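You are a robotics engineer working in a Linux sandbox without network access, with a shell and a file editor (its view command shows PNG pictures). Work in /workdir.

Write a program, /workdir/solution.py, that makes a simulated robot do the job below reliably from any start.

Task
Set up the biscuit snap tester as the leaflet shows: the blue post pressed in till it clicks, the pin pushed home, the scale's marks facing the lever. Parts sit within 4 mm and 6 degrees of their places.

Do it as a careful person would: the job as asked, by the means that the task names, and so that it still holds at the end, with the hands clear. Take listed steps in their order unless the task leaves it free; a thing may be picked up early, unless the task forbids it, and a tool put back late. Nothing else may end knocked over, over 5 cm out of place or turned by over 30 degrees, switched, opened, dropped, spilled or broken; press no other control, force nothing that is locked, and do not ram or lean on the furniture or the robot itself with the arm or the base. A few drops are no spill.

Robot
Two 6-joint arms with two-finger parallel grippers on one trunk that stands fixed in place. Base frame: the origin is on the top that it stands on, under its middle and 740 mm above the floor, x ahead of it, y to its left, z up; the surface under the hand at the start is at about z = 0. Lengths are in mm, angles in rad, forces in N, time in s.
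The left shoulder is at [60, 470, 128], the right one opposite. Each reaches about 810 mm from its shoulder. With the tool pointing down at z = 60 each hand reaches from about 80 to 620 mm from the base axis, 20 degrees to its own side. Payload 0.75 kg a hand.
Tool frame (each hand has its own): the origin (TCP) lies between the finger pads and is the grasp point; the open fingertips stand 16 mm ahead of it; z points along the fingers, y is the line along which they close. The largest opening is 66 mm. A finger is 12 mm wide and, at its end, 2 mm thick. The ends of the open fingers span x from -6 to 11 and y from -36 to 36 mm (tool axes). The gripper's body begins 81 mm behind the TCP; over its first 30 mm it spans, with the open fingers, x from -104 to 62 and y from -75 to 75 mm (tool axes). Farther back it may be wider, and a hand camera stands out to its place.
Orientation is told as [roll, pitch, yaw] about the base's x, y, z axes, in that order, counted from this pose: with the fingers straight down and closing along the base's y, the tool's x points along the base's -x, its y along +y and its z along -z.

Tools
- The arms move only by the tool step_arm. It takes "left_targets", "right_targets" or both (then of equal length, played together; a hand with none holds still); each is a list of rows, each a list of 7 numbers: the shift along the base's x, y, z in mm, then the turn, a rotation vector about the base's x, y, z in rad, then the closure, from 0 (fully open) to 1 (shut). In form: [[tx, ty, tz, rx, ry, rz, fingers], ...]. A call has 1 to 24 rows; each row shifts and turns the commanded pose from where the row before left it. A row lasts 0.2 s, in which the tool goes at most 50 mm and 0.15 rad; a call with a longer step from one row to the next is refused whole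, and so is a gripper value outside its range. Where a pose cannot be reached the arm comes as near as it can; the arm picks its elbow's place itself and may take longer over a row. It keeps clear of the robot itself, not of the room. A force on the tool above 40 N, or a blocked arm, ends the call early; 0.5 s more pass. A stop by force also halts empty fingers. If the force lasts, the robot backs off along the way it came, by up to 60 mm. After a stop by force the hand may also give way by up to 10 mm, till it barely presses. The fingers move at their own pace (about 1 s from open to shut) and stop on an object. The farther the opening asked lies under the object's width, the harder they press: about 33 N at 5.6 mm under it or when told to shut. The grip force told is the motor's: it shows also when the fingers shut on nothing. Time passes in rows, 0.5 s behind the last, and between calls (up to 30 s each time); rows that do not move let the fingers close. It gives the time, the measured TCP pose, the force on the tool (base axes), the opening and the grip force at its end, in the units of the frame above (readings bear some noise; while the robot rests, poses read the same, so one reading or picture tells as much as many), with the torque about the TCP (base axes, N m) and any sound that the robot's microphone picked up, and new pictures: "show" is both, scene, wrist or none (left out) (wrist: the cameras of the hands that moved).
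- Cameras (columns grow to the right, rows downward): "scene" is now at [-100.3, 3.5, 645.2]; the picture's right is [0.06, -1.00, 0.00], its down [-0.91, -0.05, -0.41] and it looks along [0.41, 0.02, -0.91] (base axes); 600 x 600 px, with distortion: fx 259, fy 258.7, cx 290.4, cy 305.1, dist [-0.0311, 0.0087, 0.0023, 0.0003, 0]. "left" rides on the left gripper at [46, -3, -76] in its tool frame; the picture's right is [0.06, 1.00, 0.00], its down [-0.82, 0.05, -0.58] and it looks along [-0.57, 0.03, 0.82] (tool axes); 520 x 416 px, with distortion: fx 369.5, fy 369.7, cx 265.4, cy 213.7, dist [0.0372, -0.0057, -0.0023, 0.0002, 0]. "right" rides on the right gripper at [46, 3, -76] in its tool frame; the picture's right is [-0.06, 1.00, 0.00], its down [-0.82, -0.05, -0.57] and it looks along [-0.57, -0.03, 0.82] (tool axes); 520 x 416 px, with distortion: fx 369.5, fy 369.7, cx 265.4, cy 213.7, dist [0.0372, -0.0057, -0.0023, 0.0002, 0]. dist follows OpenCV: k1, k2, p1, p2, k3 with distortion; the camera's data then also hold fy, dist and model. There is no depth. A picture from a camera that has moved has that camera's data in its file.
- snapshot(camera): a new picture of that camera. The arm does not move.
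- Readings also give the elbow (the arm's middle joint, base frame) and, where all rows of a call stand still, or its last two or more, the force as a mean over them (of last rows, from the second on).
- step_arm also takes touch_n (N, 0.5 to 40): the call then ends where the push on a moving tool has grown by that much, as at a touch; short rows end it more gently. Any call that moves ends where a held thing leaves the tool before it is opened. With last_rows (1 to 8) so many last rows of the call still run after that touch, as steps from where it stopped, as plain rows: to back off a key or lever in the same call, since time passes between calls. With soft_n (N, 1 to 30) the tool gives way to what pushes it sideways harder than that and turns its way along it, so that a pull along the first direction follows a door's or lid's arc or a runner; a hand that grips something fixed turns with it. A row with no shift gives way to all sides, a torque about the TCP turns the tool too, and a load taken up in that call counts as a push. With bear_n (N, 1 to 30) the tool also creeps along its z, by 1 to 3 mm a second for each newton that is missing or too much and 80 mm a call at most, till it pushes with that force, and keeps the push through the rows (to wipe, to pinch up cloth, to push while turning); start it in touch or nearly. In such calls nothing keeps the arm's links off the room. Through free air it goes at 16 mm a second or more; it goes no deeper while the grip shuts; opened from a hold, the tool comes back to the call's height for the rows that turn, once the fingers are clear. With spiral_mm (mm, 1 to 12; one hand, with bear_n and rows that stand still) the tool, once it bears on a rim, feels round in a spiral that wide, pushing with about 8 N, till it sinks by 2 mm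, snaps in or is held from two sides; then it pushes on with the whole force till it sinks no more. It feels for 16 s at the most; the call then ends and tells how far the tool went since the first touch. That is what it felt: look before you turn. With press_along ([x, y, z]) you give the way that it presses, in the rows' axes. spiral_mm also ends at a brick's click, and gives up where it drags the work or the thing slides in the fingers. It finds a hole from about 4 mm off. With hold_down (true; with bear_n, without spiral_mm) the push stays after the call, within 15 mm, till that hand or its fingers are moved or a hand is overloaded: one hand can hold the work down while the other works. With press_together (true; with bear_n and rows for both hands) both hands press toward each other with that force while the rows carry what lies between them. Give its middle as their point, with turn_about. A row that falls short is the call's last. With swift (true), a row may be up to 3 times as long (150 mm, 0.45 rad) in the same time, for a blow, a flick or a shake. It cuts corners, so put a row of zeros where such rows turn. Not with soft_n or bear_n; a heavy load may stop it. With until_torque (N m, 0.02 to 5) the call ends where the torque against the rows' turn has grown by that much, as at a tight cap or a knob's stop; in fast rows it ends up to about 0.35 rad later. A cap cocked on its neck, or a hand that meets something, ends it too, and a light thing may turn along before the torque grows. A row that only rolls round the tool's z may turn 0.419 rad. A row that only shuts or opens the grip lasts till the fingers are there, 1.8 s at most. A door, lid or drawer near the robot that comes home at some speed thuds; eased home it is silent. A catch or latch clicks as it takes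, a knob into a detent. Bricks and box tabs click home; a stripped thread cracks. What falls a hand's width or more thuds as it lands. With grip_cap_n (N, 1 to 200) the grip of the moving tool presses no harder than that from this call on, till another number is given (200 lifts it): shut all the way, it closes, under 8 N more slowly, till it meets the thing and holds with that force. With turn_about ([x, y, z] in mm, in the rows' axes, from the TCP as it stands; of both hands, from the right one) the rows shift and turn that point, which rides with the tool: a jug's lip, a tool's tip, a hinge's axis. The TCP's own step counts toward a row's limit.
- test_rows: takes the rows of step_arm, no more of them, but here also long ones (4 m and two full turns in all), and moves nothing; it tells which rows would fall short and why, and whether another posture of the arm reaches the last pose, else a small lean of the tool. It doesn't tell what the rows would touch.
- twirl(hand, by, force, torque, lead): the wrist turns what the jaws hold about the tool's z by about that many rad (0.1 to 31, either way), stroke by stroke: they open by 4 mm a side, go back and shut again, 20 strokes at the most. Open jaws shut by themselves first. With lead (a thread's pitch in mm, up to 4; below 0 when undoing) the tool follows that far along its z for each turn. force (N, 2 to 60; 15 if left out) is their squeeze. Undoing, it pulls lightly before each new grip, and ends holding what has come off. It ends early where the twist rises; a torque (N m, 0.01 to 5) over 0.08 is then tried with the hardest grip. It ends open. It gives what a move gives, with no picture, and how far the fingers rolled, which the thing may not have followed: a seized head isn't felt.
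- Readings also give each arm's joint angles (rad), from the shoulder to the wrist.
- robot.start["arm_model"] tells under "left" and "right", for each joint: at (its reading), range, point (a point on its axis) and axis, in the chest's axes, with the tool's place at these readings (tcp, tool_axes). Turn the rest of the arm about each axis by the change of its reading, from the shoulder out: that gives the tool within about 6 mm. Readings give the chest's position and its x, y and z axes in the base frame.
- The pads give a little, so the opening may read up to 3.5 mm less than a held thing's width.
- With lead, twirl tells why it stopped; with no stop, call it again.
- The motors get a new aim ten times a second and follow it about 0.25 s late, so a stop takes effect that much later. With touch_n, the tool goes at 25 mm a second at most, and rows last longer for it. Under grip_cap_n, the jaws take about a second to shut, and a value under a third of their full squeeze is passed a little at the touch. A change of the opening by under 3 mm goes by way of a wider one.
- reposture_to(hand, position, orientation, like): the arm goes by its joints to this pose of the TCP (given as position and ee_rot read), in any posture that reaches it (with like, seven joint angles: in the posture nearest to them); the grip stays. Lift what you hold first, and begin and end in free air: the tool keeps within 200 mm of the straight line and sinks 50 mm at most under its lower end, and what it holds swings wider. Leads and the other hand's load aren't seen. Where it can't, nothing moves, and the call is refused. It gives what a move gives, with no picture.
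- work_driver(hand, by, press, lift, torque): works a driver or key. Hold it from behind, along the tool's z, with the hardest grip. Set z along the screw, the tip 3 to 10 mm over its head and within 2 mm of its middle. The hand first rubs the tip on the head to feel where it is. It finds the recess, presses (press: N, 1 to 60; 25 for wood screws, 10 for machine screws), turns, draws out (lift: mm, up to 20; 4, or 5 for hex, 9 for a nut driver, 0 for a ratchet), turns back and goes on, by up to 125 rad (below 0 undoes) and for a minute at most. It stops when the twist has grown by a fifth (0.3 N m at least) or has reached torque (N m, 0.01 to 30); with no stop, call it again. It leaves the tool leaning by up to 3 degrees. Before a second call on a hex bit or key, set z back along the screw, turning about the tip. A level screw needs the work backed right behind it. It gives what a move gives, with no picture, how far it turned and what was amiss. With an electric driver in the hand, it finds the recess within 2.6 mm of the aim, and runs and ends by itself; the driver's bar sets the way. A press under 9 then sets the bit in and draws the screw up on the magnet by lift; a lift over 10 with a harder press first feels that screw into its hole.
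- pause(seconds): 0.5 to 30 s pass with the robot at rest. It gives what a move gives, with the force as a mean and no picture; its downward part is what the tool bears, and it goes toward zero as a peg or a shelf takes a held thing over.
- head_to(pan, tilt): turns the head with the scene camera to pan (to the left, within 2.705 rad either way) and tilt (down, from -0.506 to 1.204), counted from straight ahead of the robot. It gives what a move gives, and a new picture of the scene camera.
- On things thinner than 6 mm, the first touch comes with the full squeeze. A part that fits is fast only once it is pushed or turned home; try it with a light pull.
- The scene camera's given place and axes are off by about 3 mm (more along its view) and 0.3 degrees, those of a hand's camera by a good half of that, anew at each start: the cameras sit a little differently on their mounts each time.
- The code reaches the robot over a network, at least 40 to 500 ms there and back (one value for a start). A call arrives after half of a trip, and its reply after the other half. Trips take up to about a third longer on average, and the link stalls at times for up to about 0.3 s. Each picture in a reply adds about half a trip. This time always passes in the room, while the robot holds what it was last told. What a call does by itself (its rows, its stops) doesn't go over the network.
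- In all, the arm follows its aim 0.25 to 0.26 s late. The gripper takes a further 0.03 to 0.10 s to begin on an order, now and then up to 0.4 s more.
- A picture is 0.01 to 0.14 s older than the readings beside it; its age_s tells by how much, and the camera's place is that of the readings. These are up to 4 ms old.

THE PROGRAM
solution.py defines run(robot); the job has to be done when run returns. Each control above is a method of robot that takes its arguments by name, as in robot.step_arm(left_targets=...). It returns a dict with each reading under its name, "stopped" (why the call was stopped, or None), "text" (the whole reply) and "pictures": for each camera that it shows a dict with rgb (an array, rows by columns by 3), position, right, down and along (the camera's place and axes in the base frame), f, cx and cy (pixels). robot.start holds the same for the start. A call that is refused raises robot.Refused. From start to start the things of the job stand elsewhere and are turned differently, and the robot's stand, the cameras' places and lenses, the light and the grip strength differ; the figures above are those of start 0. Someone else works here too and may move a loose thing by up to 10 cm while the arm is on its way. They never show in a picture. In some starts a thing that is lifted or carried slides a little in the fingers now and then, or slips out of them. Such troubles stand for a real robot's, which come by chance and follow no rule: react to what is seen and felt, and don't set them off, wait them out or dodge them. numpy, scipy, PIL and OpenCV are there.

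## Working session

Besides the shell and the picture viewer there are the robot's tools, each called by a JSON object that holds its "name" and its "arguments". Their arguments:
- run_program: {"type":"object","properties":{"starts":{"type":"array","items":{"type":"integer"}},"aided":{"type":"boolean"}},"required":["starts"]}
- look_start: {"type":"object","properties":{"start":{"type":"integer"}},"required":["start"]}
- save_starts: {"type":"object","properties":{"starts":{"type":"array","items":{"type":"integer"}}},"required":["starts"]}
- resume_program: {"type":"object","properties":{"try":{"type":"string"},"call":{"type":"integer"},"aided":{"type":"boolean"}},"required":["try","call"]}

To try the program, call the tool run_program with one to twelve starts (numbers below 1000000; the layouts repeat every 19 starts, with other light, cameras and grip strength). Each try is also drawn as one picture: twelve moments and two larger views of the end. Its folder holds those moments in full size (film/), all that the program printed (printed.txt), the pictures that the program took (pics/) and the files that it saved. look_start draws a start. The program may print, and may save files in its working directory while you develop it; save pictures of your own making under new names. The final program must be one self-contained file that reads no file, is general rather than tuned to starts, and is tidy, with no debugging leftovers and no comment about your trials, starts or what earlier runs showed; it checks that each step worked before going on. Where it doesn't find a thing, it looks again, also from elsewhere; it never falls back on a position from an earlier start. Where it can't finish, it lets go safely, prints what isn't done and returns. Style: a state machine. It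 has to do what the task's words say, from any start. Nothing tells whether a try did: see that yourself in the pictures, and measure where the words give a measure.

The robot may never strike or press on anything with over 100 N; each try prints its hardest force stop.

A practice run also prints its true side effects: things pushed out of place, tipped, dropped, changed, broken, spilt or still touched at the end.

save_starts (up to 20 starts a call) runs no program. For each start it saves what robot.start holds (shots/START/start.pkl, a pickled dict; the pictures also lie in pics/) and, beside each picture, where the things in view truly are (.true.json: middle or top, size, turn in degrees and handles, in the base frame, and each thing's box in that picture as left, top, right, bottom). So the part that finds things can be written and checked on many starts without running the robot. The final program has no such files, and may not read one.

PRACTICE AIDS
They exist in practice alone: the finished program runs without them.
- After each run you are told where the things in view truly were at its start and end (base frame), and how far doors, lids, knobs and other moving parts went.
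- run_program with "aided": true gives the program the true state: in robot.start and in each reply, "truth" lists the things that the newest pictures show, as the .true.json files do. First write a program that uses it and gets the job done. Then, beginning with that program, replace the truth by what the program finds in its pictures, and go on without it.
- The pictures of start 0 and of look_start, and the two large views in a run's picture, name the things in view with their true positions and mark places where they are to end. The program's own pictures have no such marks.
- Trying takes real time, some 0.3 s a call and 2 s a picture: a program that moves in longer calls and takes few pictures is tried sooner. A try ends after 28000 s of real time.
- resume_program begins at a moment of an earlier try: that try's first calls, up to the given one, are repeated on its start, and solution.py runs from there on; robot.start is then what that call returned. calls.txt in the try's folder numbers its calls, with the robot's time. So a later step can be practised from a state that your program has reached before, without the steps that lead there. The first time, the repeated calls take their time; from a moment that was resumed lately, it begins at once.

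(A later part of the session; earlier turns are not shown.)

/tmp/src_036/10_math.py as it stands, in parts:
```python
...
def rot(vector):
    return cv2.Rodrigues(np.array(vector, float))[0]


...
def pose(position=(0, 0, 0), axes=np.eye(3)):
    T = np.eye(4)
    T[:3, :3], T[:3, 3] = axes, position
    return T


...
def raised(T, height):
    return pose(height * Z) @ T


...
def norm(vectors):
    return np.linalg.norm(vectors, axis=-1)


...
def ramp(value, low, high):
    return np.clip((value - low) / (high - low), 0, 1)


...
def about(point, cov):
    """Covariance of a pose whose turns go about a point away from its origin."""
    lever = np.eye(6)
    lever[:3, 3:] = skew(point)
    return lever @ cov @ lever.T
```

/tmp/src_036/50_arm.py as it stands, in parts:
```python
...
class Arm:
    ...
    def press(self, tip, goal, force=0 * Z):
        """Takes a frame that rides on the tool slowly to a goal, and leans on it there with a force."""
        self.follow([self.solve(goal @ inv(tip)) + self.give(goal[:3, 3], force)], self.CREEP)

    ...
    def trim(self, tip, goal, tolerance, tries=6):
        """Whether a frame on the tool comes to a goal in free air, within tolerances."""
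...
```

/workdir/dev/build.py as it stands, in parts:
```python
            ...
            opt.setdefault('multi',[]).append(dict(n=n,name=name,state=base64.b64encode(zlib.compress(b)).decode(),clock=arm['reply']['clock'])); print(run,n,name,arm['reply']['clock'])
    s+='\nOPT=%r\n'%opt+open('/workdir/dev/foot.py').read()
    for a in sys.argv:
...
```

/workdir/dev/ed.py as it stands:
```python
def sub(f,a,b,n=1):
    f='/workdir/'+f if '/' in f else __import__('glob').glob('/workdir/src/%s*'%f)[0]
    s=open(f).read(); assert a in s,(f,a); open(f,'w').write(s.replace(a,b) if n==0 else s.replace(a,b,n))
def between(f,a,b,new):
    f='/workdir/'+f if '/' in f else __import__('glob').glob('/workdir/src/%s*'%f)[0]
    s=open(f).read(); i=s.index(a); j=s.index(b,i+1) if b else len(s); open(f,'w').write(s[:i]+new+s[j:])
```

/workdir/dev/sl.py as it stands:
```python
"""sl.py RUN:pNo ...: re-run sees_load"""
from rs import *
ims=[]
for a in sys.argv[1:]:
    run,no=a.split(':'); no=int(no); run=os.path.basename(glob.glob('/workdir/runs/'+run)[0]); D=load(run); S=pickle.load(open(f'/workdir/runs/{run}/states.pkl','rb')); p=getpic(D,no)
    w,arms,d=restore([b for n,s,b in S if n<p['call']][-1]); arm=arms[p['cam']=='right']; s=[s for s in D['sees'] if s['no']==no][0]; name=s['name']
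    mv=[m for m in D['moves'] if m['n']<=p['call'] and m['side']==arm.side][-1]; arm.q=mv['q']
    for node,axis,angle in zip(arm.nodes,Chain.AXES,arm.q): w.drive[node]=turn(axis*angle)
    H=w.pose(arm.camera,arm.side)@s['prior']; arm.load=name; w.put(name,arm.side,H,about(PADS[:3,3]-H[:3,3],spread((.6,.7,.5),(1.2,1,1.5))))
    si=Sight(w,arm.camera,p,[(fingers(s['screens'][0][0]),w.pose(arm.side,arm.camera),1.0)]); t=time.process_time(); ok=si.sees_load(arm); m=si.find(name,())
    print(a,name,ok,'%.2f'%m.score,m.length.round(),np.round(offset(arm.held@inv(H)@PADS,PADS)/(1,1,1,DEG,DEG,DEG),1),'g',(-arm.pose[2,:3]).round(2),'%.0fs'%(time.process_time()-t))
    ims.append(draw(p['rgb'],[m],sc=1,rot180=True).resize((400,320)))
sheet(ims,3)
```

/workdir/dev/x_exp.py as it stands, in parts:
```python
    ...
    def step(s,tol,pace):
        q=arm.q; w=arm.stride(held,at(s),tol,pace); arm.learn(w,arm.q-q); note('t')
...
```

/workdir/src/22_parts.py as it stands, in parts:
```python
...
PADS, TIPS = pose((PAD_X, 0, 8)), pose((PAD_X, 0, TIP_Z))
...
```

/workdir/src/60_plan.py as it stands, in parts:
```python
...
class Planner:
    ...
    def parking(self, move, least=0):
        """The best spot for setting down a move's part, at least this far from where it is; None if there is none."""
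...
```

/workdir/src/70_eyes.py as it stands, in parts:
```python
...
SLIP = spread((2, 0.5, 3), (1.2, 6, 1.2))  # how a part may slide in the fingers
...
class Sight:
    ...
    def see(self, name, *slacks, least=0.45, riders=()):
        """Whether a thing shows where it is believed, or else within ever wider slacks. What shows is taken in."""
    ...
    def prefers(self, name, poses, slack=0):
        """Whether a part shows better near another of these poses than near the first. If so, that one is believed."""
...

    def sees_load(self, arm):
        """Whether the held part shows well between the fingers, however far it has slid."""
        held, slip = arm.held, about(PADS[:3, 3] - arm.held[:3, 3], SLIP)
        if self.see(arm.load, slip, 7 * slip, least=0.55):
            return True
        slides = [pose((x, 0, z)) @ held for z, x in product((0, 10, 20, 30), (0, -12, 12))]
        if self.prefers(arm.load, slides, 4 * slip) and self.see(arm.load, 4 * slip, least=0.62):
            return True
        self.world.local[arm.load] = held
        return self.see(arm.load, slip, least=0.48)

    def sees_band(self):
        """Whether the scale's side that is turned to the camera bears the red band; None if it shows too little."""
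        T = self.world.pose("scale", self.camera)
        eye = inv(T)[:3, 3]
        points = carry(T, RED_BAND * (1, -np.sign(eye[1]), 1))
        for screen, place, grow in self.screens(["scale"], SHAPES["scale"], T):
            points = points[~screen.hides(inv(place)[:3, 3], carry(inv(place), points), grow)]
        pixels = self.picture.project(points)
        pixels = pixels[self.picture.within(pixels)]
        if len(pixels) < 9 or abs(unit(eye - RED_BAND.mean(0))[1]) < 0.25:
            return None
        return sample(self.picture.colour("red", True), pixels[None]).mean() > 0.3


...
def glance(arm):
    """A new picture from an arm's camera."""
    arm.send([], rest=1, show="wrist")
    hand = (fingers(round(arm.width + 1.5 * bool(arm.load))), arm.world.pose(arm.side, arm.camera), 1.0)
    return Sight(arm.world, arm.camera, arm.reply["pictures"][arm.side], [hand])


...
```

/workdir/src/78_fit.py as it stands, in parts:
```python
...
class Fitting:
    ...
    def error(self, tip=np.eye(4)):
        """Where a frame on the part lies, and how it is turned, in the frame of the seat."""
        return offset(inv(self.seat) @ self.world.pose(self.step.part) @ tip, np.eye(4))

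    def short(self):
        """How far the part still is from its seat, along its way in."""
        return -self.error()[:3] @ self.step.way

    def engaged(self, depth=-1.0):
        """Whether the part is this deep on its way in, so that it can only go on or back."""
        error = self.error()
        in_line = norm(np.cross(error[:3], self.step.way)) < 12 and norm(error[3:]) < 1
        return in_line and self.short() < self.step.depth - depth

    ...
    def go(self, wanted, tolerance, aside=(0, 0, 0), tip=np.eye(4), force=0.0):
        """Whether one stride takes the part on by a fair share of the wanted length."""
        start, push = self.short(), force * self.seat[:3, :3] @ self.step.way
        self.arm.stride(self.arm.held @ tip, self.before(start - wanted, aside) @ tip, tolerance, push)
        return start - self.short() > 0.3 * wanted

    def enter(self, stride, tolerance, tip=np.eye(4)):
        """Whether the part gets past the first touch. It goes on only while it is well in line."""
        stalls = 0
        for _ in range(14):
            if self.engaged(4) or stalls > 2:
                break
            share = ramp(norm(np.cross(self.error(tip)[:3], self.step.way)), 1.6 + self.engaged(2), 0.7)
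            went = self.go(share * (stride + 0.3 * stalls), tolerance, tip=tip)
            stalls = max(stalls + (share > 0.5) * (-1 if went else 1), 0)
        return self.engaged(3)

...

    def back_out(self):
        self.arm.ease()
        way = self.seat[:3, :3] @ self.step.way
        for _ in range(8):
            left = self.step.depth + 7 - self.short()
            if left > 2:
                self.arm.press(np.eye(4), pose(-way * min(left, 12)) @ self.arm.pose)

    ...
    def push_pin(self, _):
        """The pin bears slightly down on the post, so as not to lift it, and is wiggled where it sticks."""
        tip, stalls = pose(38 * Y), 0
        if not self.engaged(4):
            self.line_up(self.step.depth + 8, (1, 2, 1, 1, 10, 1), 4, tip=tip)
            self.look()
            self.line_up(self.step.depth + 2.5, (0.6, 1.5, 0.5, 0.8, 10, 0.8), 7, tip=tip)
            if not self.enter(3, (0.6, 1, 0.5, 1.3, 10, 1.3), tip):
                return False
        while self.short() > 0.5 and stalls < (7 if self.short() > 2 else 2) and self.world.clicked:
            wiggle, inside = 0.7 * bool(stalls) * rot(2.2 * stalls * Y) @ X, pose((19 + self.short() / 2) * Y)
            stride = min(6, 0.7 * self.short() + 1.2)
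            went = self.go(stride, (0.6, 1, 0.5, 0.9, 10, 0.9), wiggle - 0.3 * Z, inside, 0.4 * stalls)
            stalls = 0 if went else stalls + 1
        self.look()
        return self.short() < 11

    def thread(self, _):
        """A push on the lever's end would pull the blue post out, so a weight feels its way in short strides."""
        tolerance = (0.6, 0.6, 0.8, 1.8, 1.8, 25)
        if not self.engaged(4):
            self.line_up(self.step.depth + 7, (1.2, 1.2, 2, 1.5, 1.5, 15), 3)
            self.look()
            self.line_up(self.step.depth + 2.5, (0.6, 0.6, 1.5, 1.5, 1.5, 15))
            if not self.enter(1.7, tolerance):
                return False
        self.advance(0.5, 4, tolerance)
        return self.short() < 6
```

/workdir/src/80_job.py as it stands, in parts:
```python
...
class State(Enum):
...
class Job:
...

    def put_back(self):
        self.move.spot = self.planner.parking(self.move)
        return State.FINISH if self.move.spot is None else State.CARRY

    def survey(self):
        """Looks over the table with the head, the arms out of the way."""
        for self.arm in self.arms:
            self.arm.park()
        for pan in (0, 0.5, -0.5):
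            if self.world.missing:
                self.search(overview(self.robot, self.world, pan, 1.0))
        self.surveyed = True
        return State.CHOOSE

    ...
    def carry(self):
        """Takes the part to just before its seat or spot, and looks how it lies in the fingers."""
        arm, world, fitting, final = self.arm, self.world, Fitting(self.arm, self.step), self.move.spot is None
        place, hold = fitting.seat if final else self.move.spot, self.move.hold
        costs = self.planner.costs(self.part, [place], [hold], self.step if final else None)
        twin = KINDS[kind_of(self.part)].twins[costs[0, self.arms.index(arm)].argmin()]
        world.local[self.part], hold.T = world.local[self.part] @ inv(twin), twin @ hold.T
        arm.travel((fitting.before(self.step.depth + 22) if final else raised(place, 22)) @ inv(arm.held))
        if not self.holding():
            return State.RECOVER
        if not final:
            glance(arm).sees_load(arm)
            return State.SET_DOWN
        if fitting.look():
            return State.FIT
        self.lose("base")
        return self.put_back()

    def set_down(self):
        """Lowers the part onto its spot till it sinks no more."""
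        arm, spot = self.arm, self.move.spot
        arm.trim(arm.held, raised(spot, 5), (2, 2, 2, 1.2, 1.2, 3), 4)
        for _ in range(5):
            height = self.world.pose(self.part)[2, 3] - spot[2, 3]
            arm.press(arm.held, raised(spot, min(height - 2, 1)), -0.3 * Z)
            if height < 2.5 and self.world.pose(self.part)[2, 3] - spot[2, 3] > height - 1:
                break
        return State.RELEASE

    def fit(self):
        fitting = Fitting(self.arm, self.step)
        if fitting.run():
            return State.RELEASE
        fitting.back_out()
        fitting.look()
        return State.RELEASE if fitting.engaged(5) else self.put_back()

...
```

View /workdir/pics/m.png

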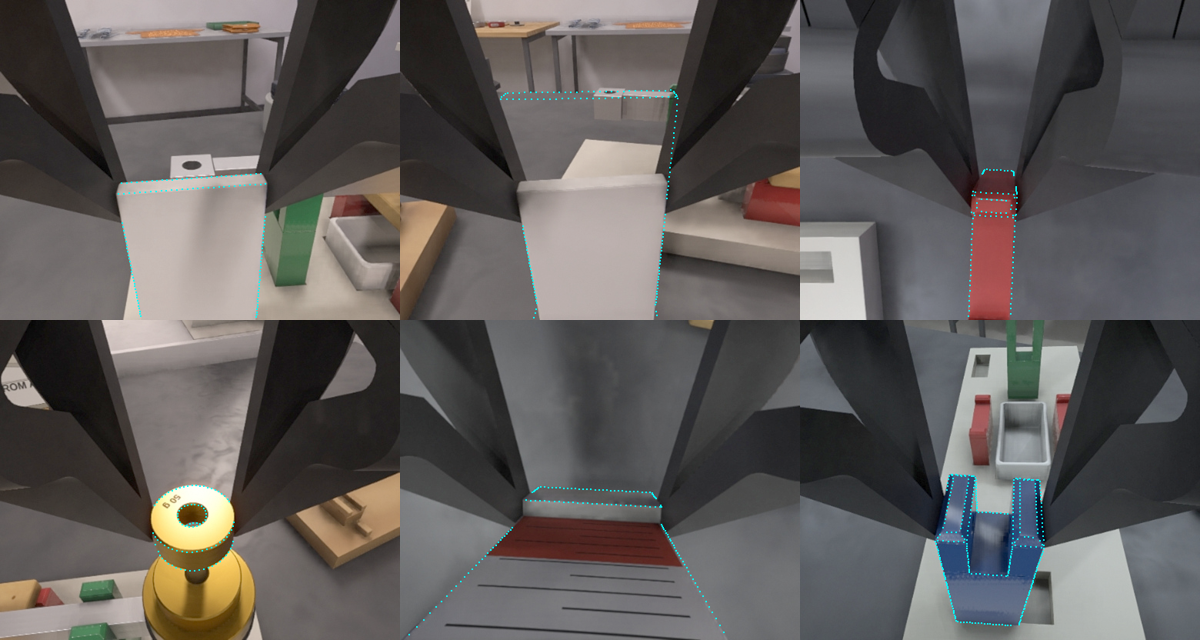

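```bash
cd /workdir; cat > /tmp/e15.py <<'E'
import sys; sys.path.insert(0,'/workdir/dev')
from ed import *
between('70','    def sees_load','    def sees_band','''    def sees_load(self, arm):
        """Whether the held part shows between the fingers, however far it has slid."""
        held, slip = arm.held, about(PADS[:3, 3] - arm.held[:3, 3], SLIP)
        if self.see(arm.load, slip, 7 * slip, least=0.65):
            return True
        slides = [pose((x, 0, z)) @ held for z, x in product((0, 10, 20, 30), (0, -14, 14))]
        if self.prefers(arm.load, slides, 4 * slip) and self.see(arm.load, 4 * slip, least=0.68):
            return True
        self.world.local[arm.load] = held
        return self.see(arm.load, slip, least=0.48)

''')
between('78','    def enter','    def back_out','''    def enter(self, stride, tolerance, patience, tip=np.eye(4)):
        """Whether the part gets past the first touch. It goes on only while in line, and feels round if stuck."""
        stalls, way = 0, np.array(self.step.way)
        for k in range(8 + 3 * patience):
            if self.engaged(4) or stalls > patience:
                break
            wiggle = 0.35 * max(stalls - 2, 0) * rot(2.2 * k * way) @ X
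            share = ramp(norm(np.cross(self.error(tip)[:3], way)), 1.6 + self.engaged(2), 0.7)
            went = self.go(share * (stride + 0.3 * min(stalls, 3)), tolerance, wiggle, tip)
            stalls = max(stalls + (share > 0.5) * (-1 if went else 1), 0)
        return self.engaged(3)

    def advance(self, short, stride, tolerance, aside=(0, 0, 0)):
        """Whether the part goes on to this distance from its seat, in strides and without force."""
        stalls = 0
        while self.short() > short + 1 and stalls < 3:
            left = self.short() - short
            went = self.go(min(stride, left, 0.6 * left + 0.7), tolerance, aside, force=0.3 * stalls)
            stalls = max(stalls - 0.5, 0) if went else stalls + 1
        return stalls < 3

''')
sub('78','(0.6, 1, 0.5, 1.3, 10, 1.3), tip)','(0.6, 1, 0.5, 1.3, 10, 1.3), 2, tip)')
sub('78','self.enter(1.7, tolerance)','self.enter(1.7, tolerance, 5)')
between('80','    def put_back','    def survey','''    def put_back(self):
        """Sends the part back to the table for a new start; where its hold allows no spot, to its seat once more."""
        self.move.spot = self.planner.parking(self.move)
        self.tries += self.move.spot is None
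        return State.FINISH if self.move.spot is None and self.tries >= self.MOST_TRIES else State.CARRY

''')
sub('80','''            glance(arm).sees_load(arm)
            return State.SET_DOWN''','''            return State.SET_DOWN''')
between('80','    def set_down','    def fit(','''    def set_down(self):
        """Lowers the part onto its spot till it sinks no more. One that does not show may touch down early."""
        arm, spot = self.arm, self.move.spot
        start = 5 if glance(arm).sees_load(arm) else 22
        arm.trim(arm.held, raised(spot, start), (2, 2, 2, 1.2, 1.2, 3), 4)
        for _ in range(start):
            height = self.world.pose(self.part)[2, 3] - spot[2, 3]
            arm.press(arm.held, raised(spot, np.clip(1, height - 5, height - 2)), -0.3 * Z)
            if height < 2 * start - 7.5 and self.world.pose(self.part)[2, 3] - spot[2, 3] > height - 1:
                break
        return State.RELEASE

''')
E
python3 /tmp/e15.py; cd dev; export OMP_NUM_THREADS=1 OPENBLAS_NUM_THREADS=1; (python3 sl.py '036*116:63' '036*116:64' '036*116:65' '036*116:85' '036*116:95' '020*43:9' '036*118:9' & python3 sl.py '036*114:53' '036*123:91' '020*47:91' '020*41:58' '024*76:99' '025*99:13'; wait)
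```

```text
036*114:53 pin True 0.63 427.0 [-0.3 -0.1  0.6  0.   1.7 -0.2] g [-0.24  0.01  0.97] 12s
036*123:91 medium True 0.64 671.0 [-0.   0.  -0.   0.1 -0.1 -0.1] g [ 0.2  -0.02  0.98] 9s
020*47:91 medium True 0.62 592.0 [ 0.   0.  -0.1  0.1  0.  -0.1] g [ 0.23 -0.03  0.97] 10s
020*41:58 pin True 0.67 305.0 [-1.3  0.2 12.1 -0.4 21.5 -0.8] g [0.21 0.   0.98] 2s
024*76:99 lever True 0.59 1223.0 [-0.4 -0.1 -0.5  0.8  0.  -0.2] g [-0.1   0.83  0.54] 25s
025*99:13 cup True 0.61 1191.0 [ 0.3 -0.  -0.3 -0.4  0.4 -0.1] g [0.05 0.07 1.  ] 13s
036*116:63 scale True 0.88 553.0 [14.9  0.7 29.7  0.2  0.   0.1] g [0.44 0.01 0.9 ] 19s
036*116:64 scale True 0.81 551.0 [10.2 -0.2 23.5 -2.2 -4.1 -5.3] g [0.45 0.01 0.89] 20s
036*116:65 scale True 0.84 544.0 [11.2 -0.7 22.2 -1.2  0.4 -6.8] g [ 0.47 -0.01  0.88] 19s
036*116:85 large True 0.64 774.0 [ 0.2 -0.1 -0.3 -0.2 -0.6  0.2] g [ 0.33 -0.    0.95] 12s
036*116:95 small True 0.59 487.0 [-0.1  1.2  0.2  2.3  0.8 -0.9] g [ 0.22 -0.01  0.98] 6s
020*43:9 cup True 0.59 1161.0 [ 0.3 -0.5  0.4  0.3  4.2 -0.2] g [ 0.2  -0.    0.98] 14s
036*118:9 cup True 0.62 1197.0 [ 0.6 -0.1 -1.1  0.2  0.8 -0.1] g [ 0.09 -0.01  1.  ] 15s
```

```bash
cd /workdir && ls src dev && wc -l src/*
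```

```text
dev:
a.py
ba.py
build.py
ed.py
entries.txt
ev.py
ex.py
ex2.py
ex3.py
f1.py
f2.py
f3.py
f4.py
f5.py
f6.py
fake.py
fl.py
foot.py
h1.py
jm.py
jn.py
jo.py
jp.py
jq.py
jr.py
js.py
kin.py
lay.py
ld.py
lg
lib.py
lp
m.py
mj.py
mkexp.py
mont.py
mq.py
mv.py
np_.py
nz.py
nz2.py
p3.py
p4.py
pl.py
pl2.py
rq
rs.py
sc.py
se.py
sl.py
st.py
su.py
sv.py
sw.py
t1.py
t2.py
t3.py
t4.py
tp.py
tp2.py
tr.py
v.py
ws.py
x5.py
x7.py
x_drop.py
x_exp.py
x_noise.py
x_one.py
x_tr.py
xb.py
xik.py
xp.py

src:
10_math.py
15_kinematics.py
20_shapes.py
21_models.py
22_parts.py
30_vision.py
40_belief.py
45_world.py
50_arm.py
60_plan.py
70_eyes.py
75_search.py
78_fit.py
80_job.py
    98 src/10_math.py
    66 src/15_kinematics.py
   158 src/20_shapes.py
    60 src/21_models.py
   168 src/22_parts.py
   232 src/30_vision.py
    70 src/40_belief.py
   100 src/45_world.py
   266 src/50_arm.py
   151 src/60_plan.py
   137 src/70_eyes.py
   159 src/75_search.py
   220 src/78_fit.py
   395 src/80_job.py
  2280 total
```

```bash
cd /workdir && diff -ru /tmp/src_036 src
```

```text
diff -ru /tmp/src_036/70_eyes.py src/70_eyes.py
--- /tmp/src_036/70_eyes.py	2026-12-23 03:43:50.259019062 +0000
+++ src/70_eyes.py	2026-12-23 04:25:08.841467001 +0000
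@@ -66,24 +66,34 @@
                 self.see(other, spread(1, 1.5), least=0.72)
         return True
 
+    def prefers(self, name, poses, slack=0):
+        """Whether a part shows better near another of these poses than near the first. If so, that one is believed."""
+        votes = []
+        for T in poses:
+            self.world.local[name] = T
+            found = self.find(name, (), slack)
+            votes.append(max(found.merit - 0.4, 0) * found.length * (0.9 if votes else 1))
+        self.world.local[name] = poses[np.argmax(votes)]
+        return np.argmax(votes) > 0
+
     def sees_turned(self, name):
-        """Whether a tumbled part shows better in one of the poses that look much the same. If so, that is believed."""
-        world, kind, votes = self.world, kind_of(name), []
+        """Whether a tumbled part turns out to lie in another of the poses that look much the same."""
+        world, kind = self.world, kind_of(name)
         if kind not in LIKENESSES or world.parent[name] or (name not in world.strayed and world.pose(name)[2, 2] > 0.7):
             return False
         middle = SHAPES[kind].middle
-        poses = world.pose(name) @ pose(middle) @ LIKENESSES[kind] @ pose(-middle)
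-        for T in poses:
-            world.local[name] = T
-            found = self.find(name, ())
-            votes.append(max(found.merit - 0.4, 0) * found.length * (0.9 if votes else 1))
-        world.local[name] = poses[np.argmax(votes)]
-        return np.argmax(votes) > 0
+        return self.prefers(name, world.pose(name) @ pose(middle) @ LIKENESSES[kind] @ pose(-middle))
 
-    def see_load(self, arm):
-        """Whether the held part shows between the fingers."""
-        slip = about(PADS[:3, 3] - arm.held[:3, 3], SLIP)
-        return self.see(arm.load, slip, 7 * slip)
+    def sees_load(self, arm):
+        """Whether the held part shows between the fingers, however far it has slid."""
+        held, slip = arm.held, about(PADS[:3, 3] - arm.held[:3, 3], SLIP)
+        if self.see(arm.load, slip, 7 * slip, least=0.65):
+            return True
+        slides = [pose((x, 0, z)) @ held for z, x in product((0, 10, 20, 30), (0, -14, 14))]
+        if self.prefers(arm.load, slides, 4 * slip) and self.see(arm.load, 4 * slip, least=0.68):
+            return True
+        self.world.local[arm.load] = held
+        return self.see(arm.load, slip, least=0.48)
 
     def sees_band(self):
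         """Whether the scale's side that is turned to the camera bears the red band; None if it shows too little."""
diff -ru /tmp/src_036/78_fit.py src/78_fit.py
--- /tmp/src_036/78_fit.py	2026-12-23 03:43:50.258807486 +0000
+++ src/78_fit.py	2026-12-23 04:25:08.842936571 +0000
@@ -51,7 +51,7 @@
     def look(self):
         """Whether the part shows in the fingers, and the tester where it is believed."""
         sight = glance(self.arm)
-        return all([sight.see_load(self.arm), sight.see_laden("base", self.step.marks)])
+        return all([sight.sees_load(self.arm), sight.see_laden("base", self.step.marks)])
 
     def line_up(self, short, tolerance, tries=6, aside=(0, 0, 0), tip=np.eye(4)):
         return self.arm.trim(self.arm.held @ tip, self.before(short, aside) @ tip, tolerance, tries)
@@ -62,14 +62,15 @@
         self.arm.stride(self.arm.held @ tip, self.before(start - wanted, aside) @ tip, tolerance, push)
         return start - self.short() > 0.3 * wanted
 
-    def enter(self, stride, tolerance, tip=np.eye(4)):
-        """Whether the part gets past the first touch. It goes on only while it is well in line."""
-        stalls = 0
-        for _ in range(14):
-            if self.engaged(4) or stalls > 2:
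+    def enter(self, stride, tolerance, patience, tip=np.eye(4)):
+        """Whether the part gets past the first touch. It goes on only while in line, and feels round if stuck."""
+        stalls, way = 0, np.array(self.step.way)
+        for k in range(8 + 3 * patience):
+            if self.engaged(4) or stalls > patience:
                 break
-            share = ramp(norm(np.cross(self.error(tip)[:3], self.step.way)), 1.6 + self.engaged(2), 0.7)
-            went = self.go(share * (stride + 0.3 * stalls), tolerance, tip=tip)
+            wiggle = 0.35 * max(stalls - 2, 0) * rot(2.2 * k * way) @ X
+            share = ramp(norm(np.cross(self.error(tip)[:3], way)), 1.6 + self.engaged(2), 0.7)
+            went = self.go(share * (stride + 0.3 * min(stalls, 3)), tolerance, wiggle, tip)
             stalls = max(stalls + (share > 0.5) * (-1 if went else 1), 0)
         return self.engaged(3)
 
@@ -78,7 +79,8 @@
         stalls = 0
         while self.short() > short + 1 and stalls < 3:
             left = self.short() - short
-            stalls += not self.go(min(stride, left, 0.6 * left + 0.7), tolerance, aside, force=0.3 * stalls)
+            went = self.go(min(stride, left, 0.6 * left + 0.7), tolerance, aside, force=0.3 * stalls)
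+            stalls = max(stalls - 0.5, 0) if went else stalls + 1
         return stalls < 3
 
     def back_out(self):
@@ -195,7 +197,7 @@
             self.line_up(self.step.depth + 8, (1, 2, 1, 1, 10, 1), 4, tip=tip)
             self.look()
             self.line_up(self.step.depth + 2.5, (0.6, 1.5, 0.5, 0.8, 10, 0.8), 7, tip=tip)
-            if not self.enter(3, (0.6, 1, 0.5, 1.3, 10, 1.3), tip):
+            if not self.enter(3, (0.6, 1, 0.5, 1.3, 10, 1.3), 2, tip):
                 return False
         while self.short() > 0.5 and stalls < (7 if self.short() > 2 else 2) and self.world.clicked:
             wiggle, inside = 0.7 * bool(stalls) * rot(2.2 * stalls * Y) @ X, pose((19 + self.short() / 2) * Y)
@@ -212,7 +214,7 @@
             self.line_up(self.step.depth + 7, (1.2, 1.2, 2, 1.5, 1.5, 15), 3)
             self.look()
             self.line_up(self.step.depth + 2.5, (0.6, 0.6, 1.5, 1.5, 1.5, 15))
-            if not self.enter(1.7, tolerance):
+            if not self.enter(1.7, tolerance, 5):
                 return False
         self.advance(0.5, 4, tolerance)
         return self.short() < 6
diff -ru /tmp/src_036/80_job.py src/80_job.py
--- /tmp/src_036/80_job.py	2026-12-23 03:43:50.259038342 +0000
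+++ src/80_job.py	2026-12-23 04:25:08.844217748 +0000
@@ -106,8 +106,10 @@
         return max(self.move.hold.width - 5, 1.5) < self.arm.width < self.move.hold.width + 2.5
 
     def put_back(self):
+        """Sends the part back to the table for a new start; where its hold allows no spot, to its seat once more."""
         self.move.spot = self.planner.parking(self.move)
-        return State.FINISH if self.move.spot is None else State.CARRY
+        self.tries += self.move.spot is None
+        return State.FINISH if self.move.spot is None and self.tries >= self.MOST_TRIES else State.CARRY
 
     def survey(self):
         """Looks over the table with the head, the arms out of the way."""
@@ -256,7 +258,6 @@
         if not self.holding():
             return State.RECOVER
         if not final:
-            glance(arm).see_load(arm)
             return State.SET_DOWN
         if fitting.look():
             return State.FIT
@@ -264,13 +265,14 @@
         return self.put_back()
 
     def set_down(self):
-        """Lowers the part onto its spot till it sinks no more."""
+        """Lowers the part onto its spot till it sinks no more. One that does not show may touch down early."""
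         arm, spot = self.arm, self.move.spot
-        arm.trim(arm.held, raised(spot, 5), (2, 2, 2, 1.2, 1.2, 3), 4)
-        for _ in range(5):
+        start = 5 if glance(arm).sees_load(arm) else 22
+        arm.trim(arm.held, raised(spot, start), (2, 2, 2, 1.2, 1.2, 3), 4)
+        for _ in range(start):
             height = self.world.pose(self.part)[2, 3] - spot[2, 3]
-            arm.press(arm.held, raised(spot, min(height - 2, 1)), -0.3 * Z)
-            if height < 2.5 and self.world.pose(self.part)[2, 3] - spot[2, 3] > height - 1:
+            arm.press(arm.held, raised(spot, np.clip(1, height - 5, height - 2)), -0.3 * Z)
+            if height < 2 * start - 7.5 and self.world.pose(self.part)[2, 3] - spot[2, 3] > height - 1:
                 break
         return State.RELEASE
 
```

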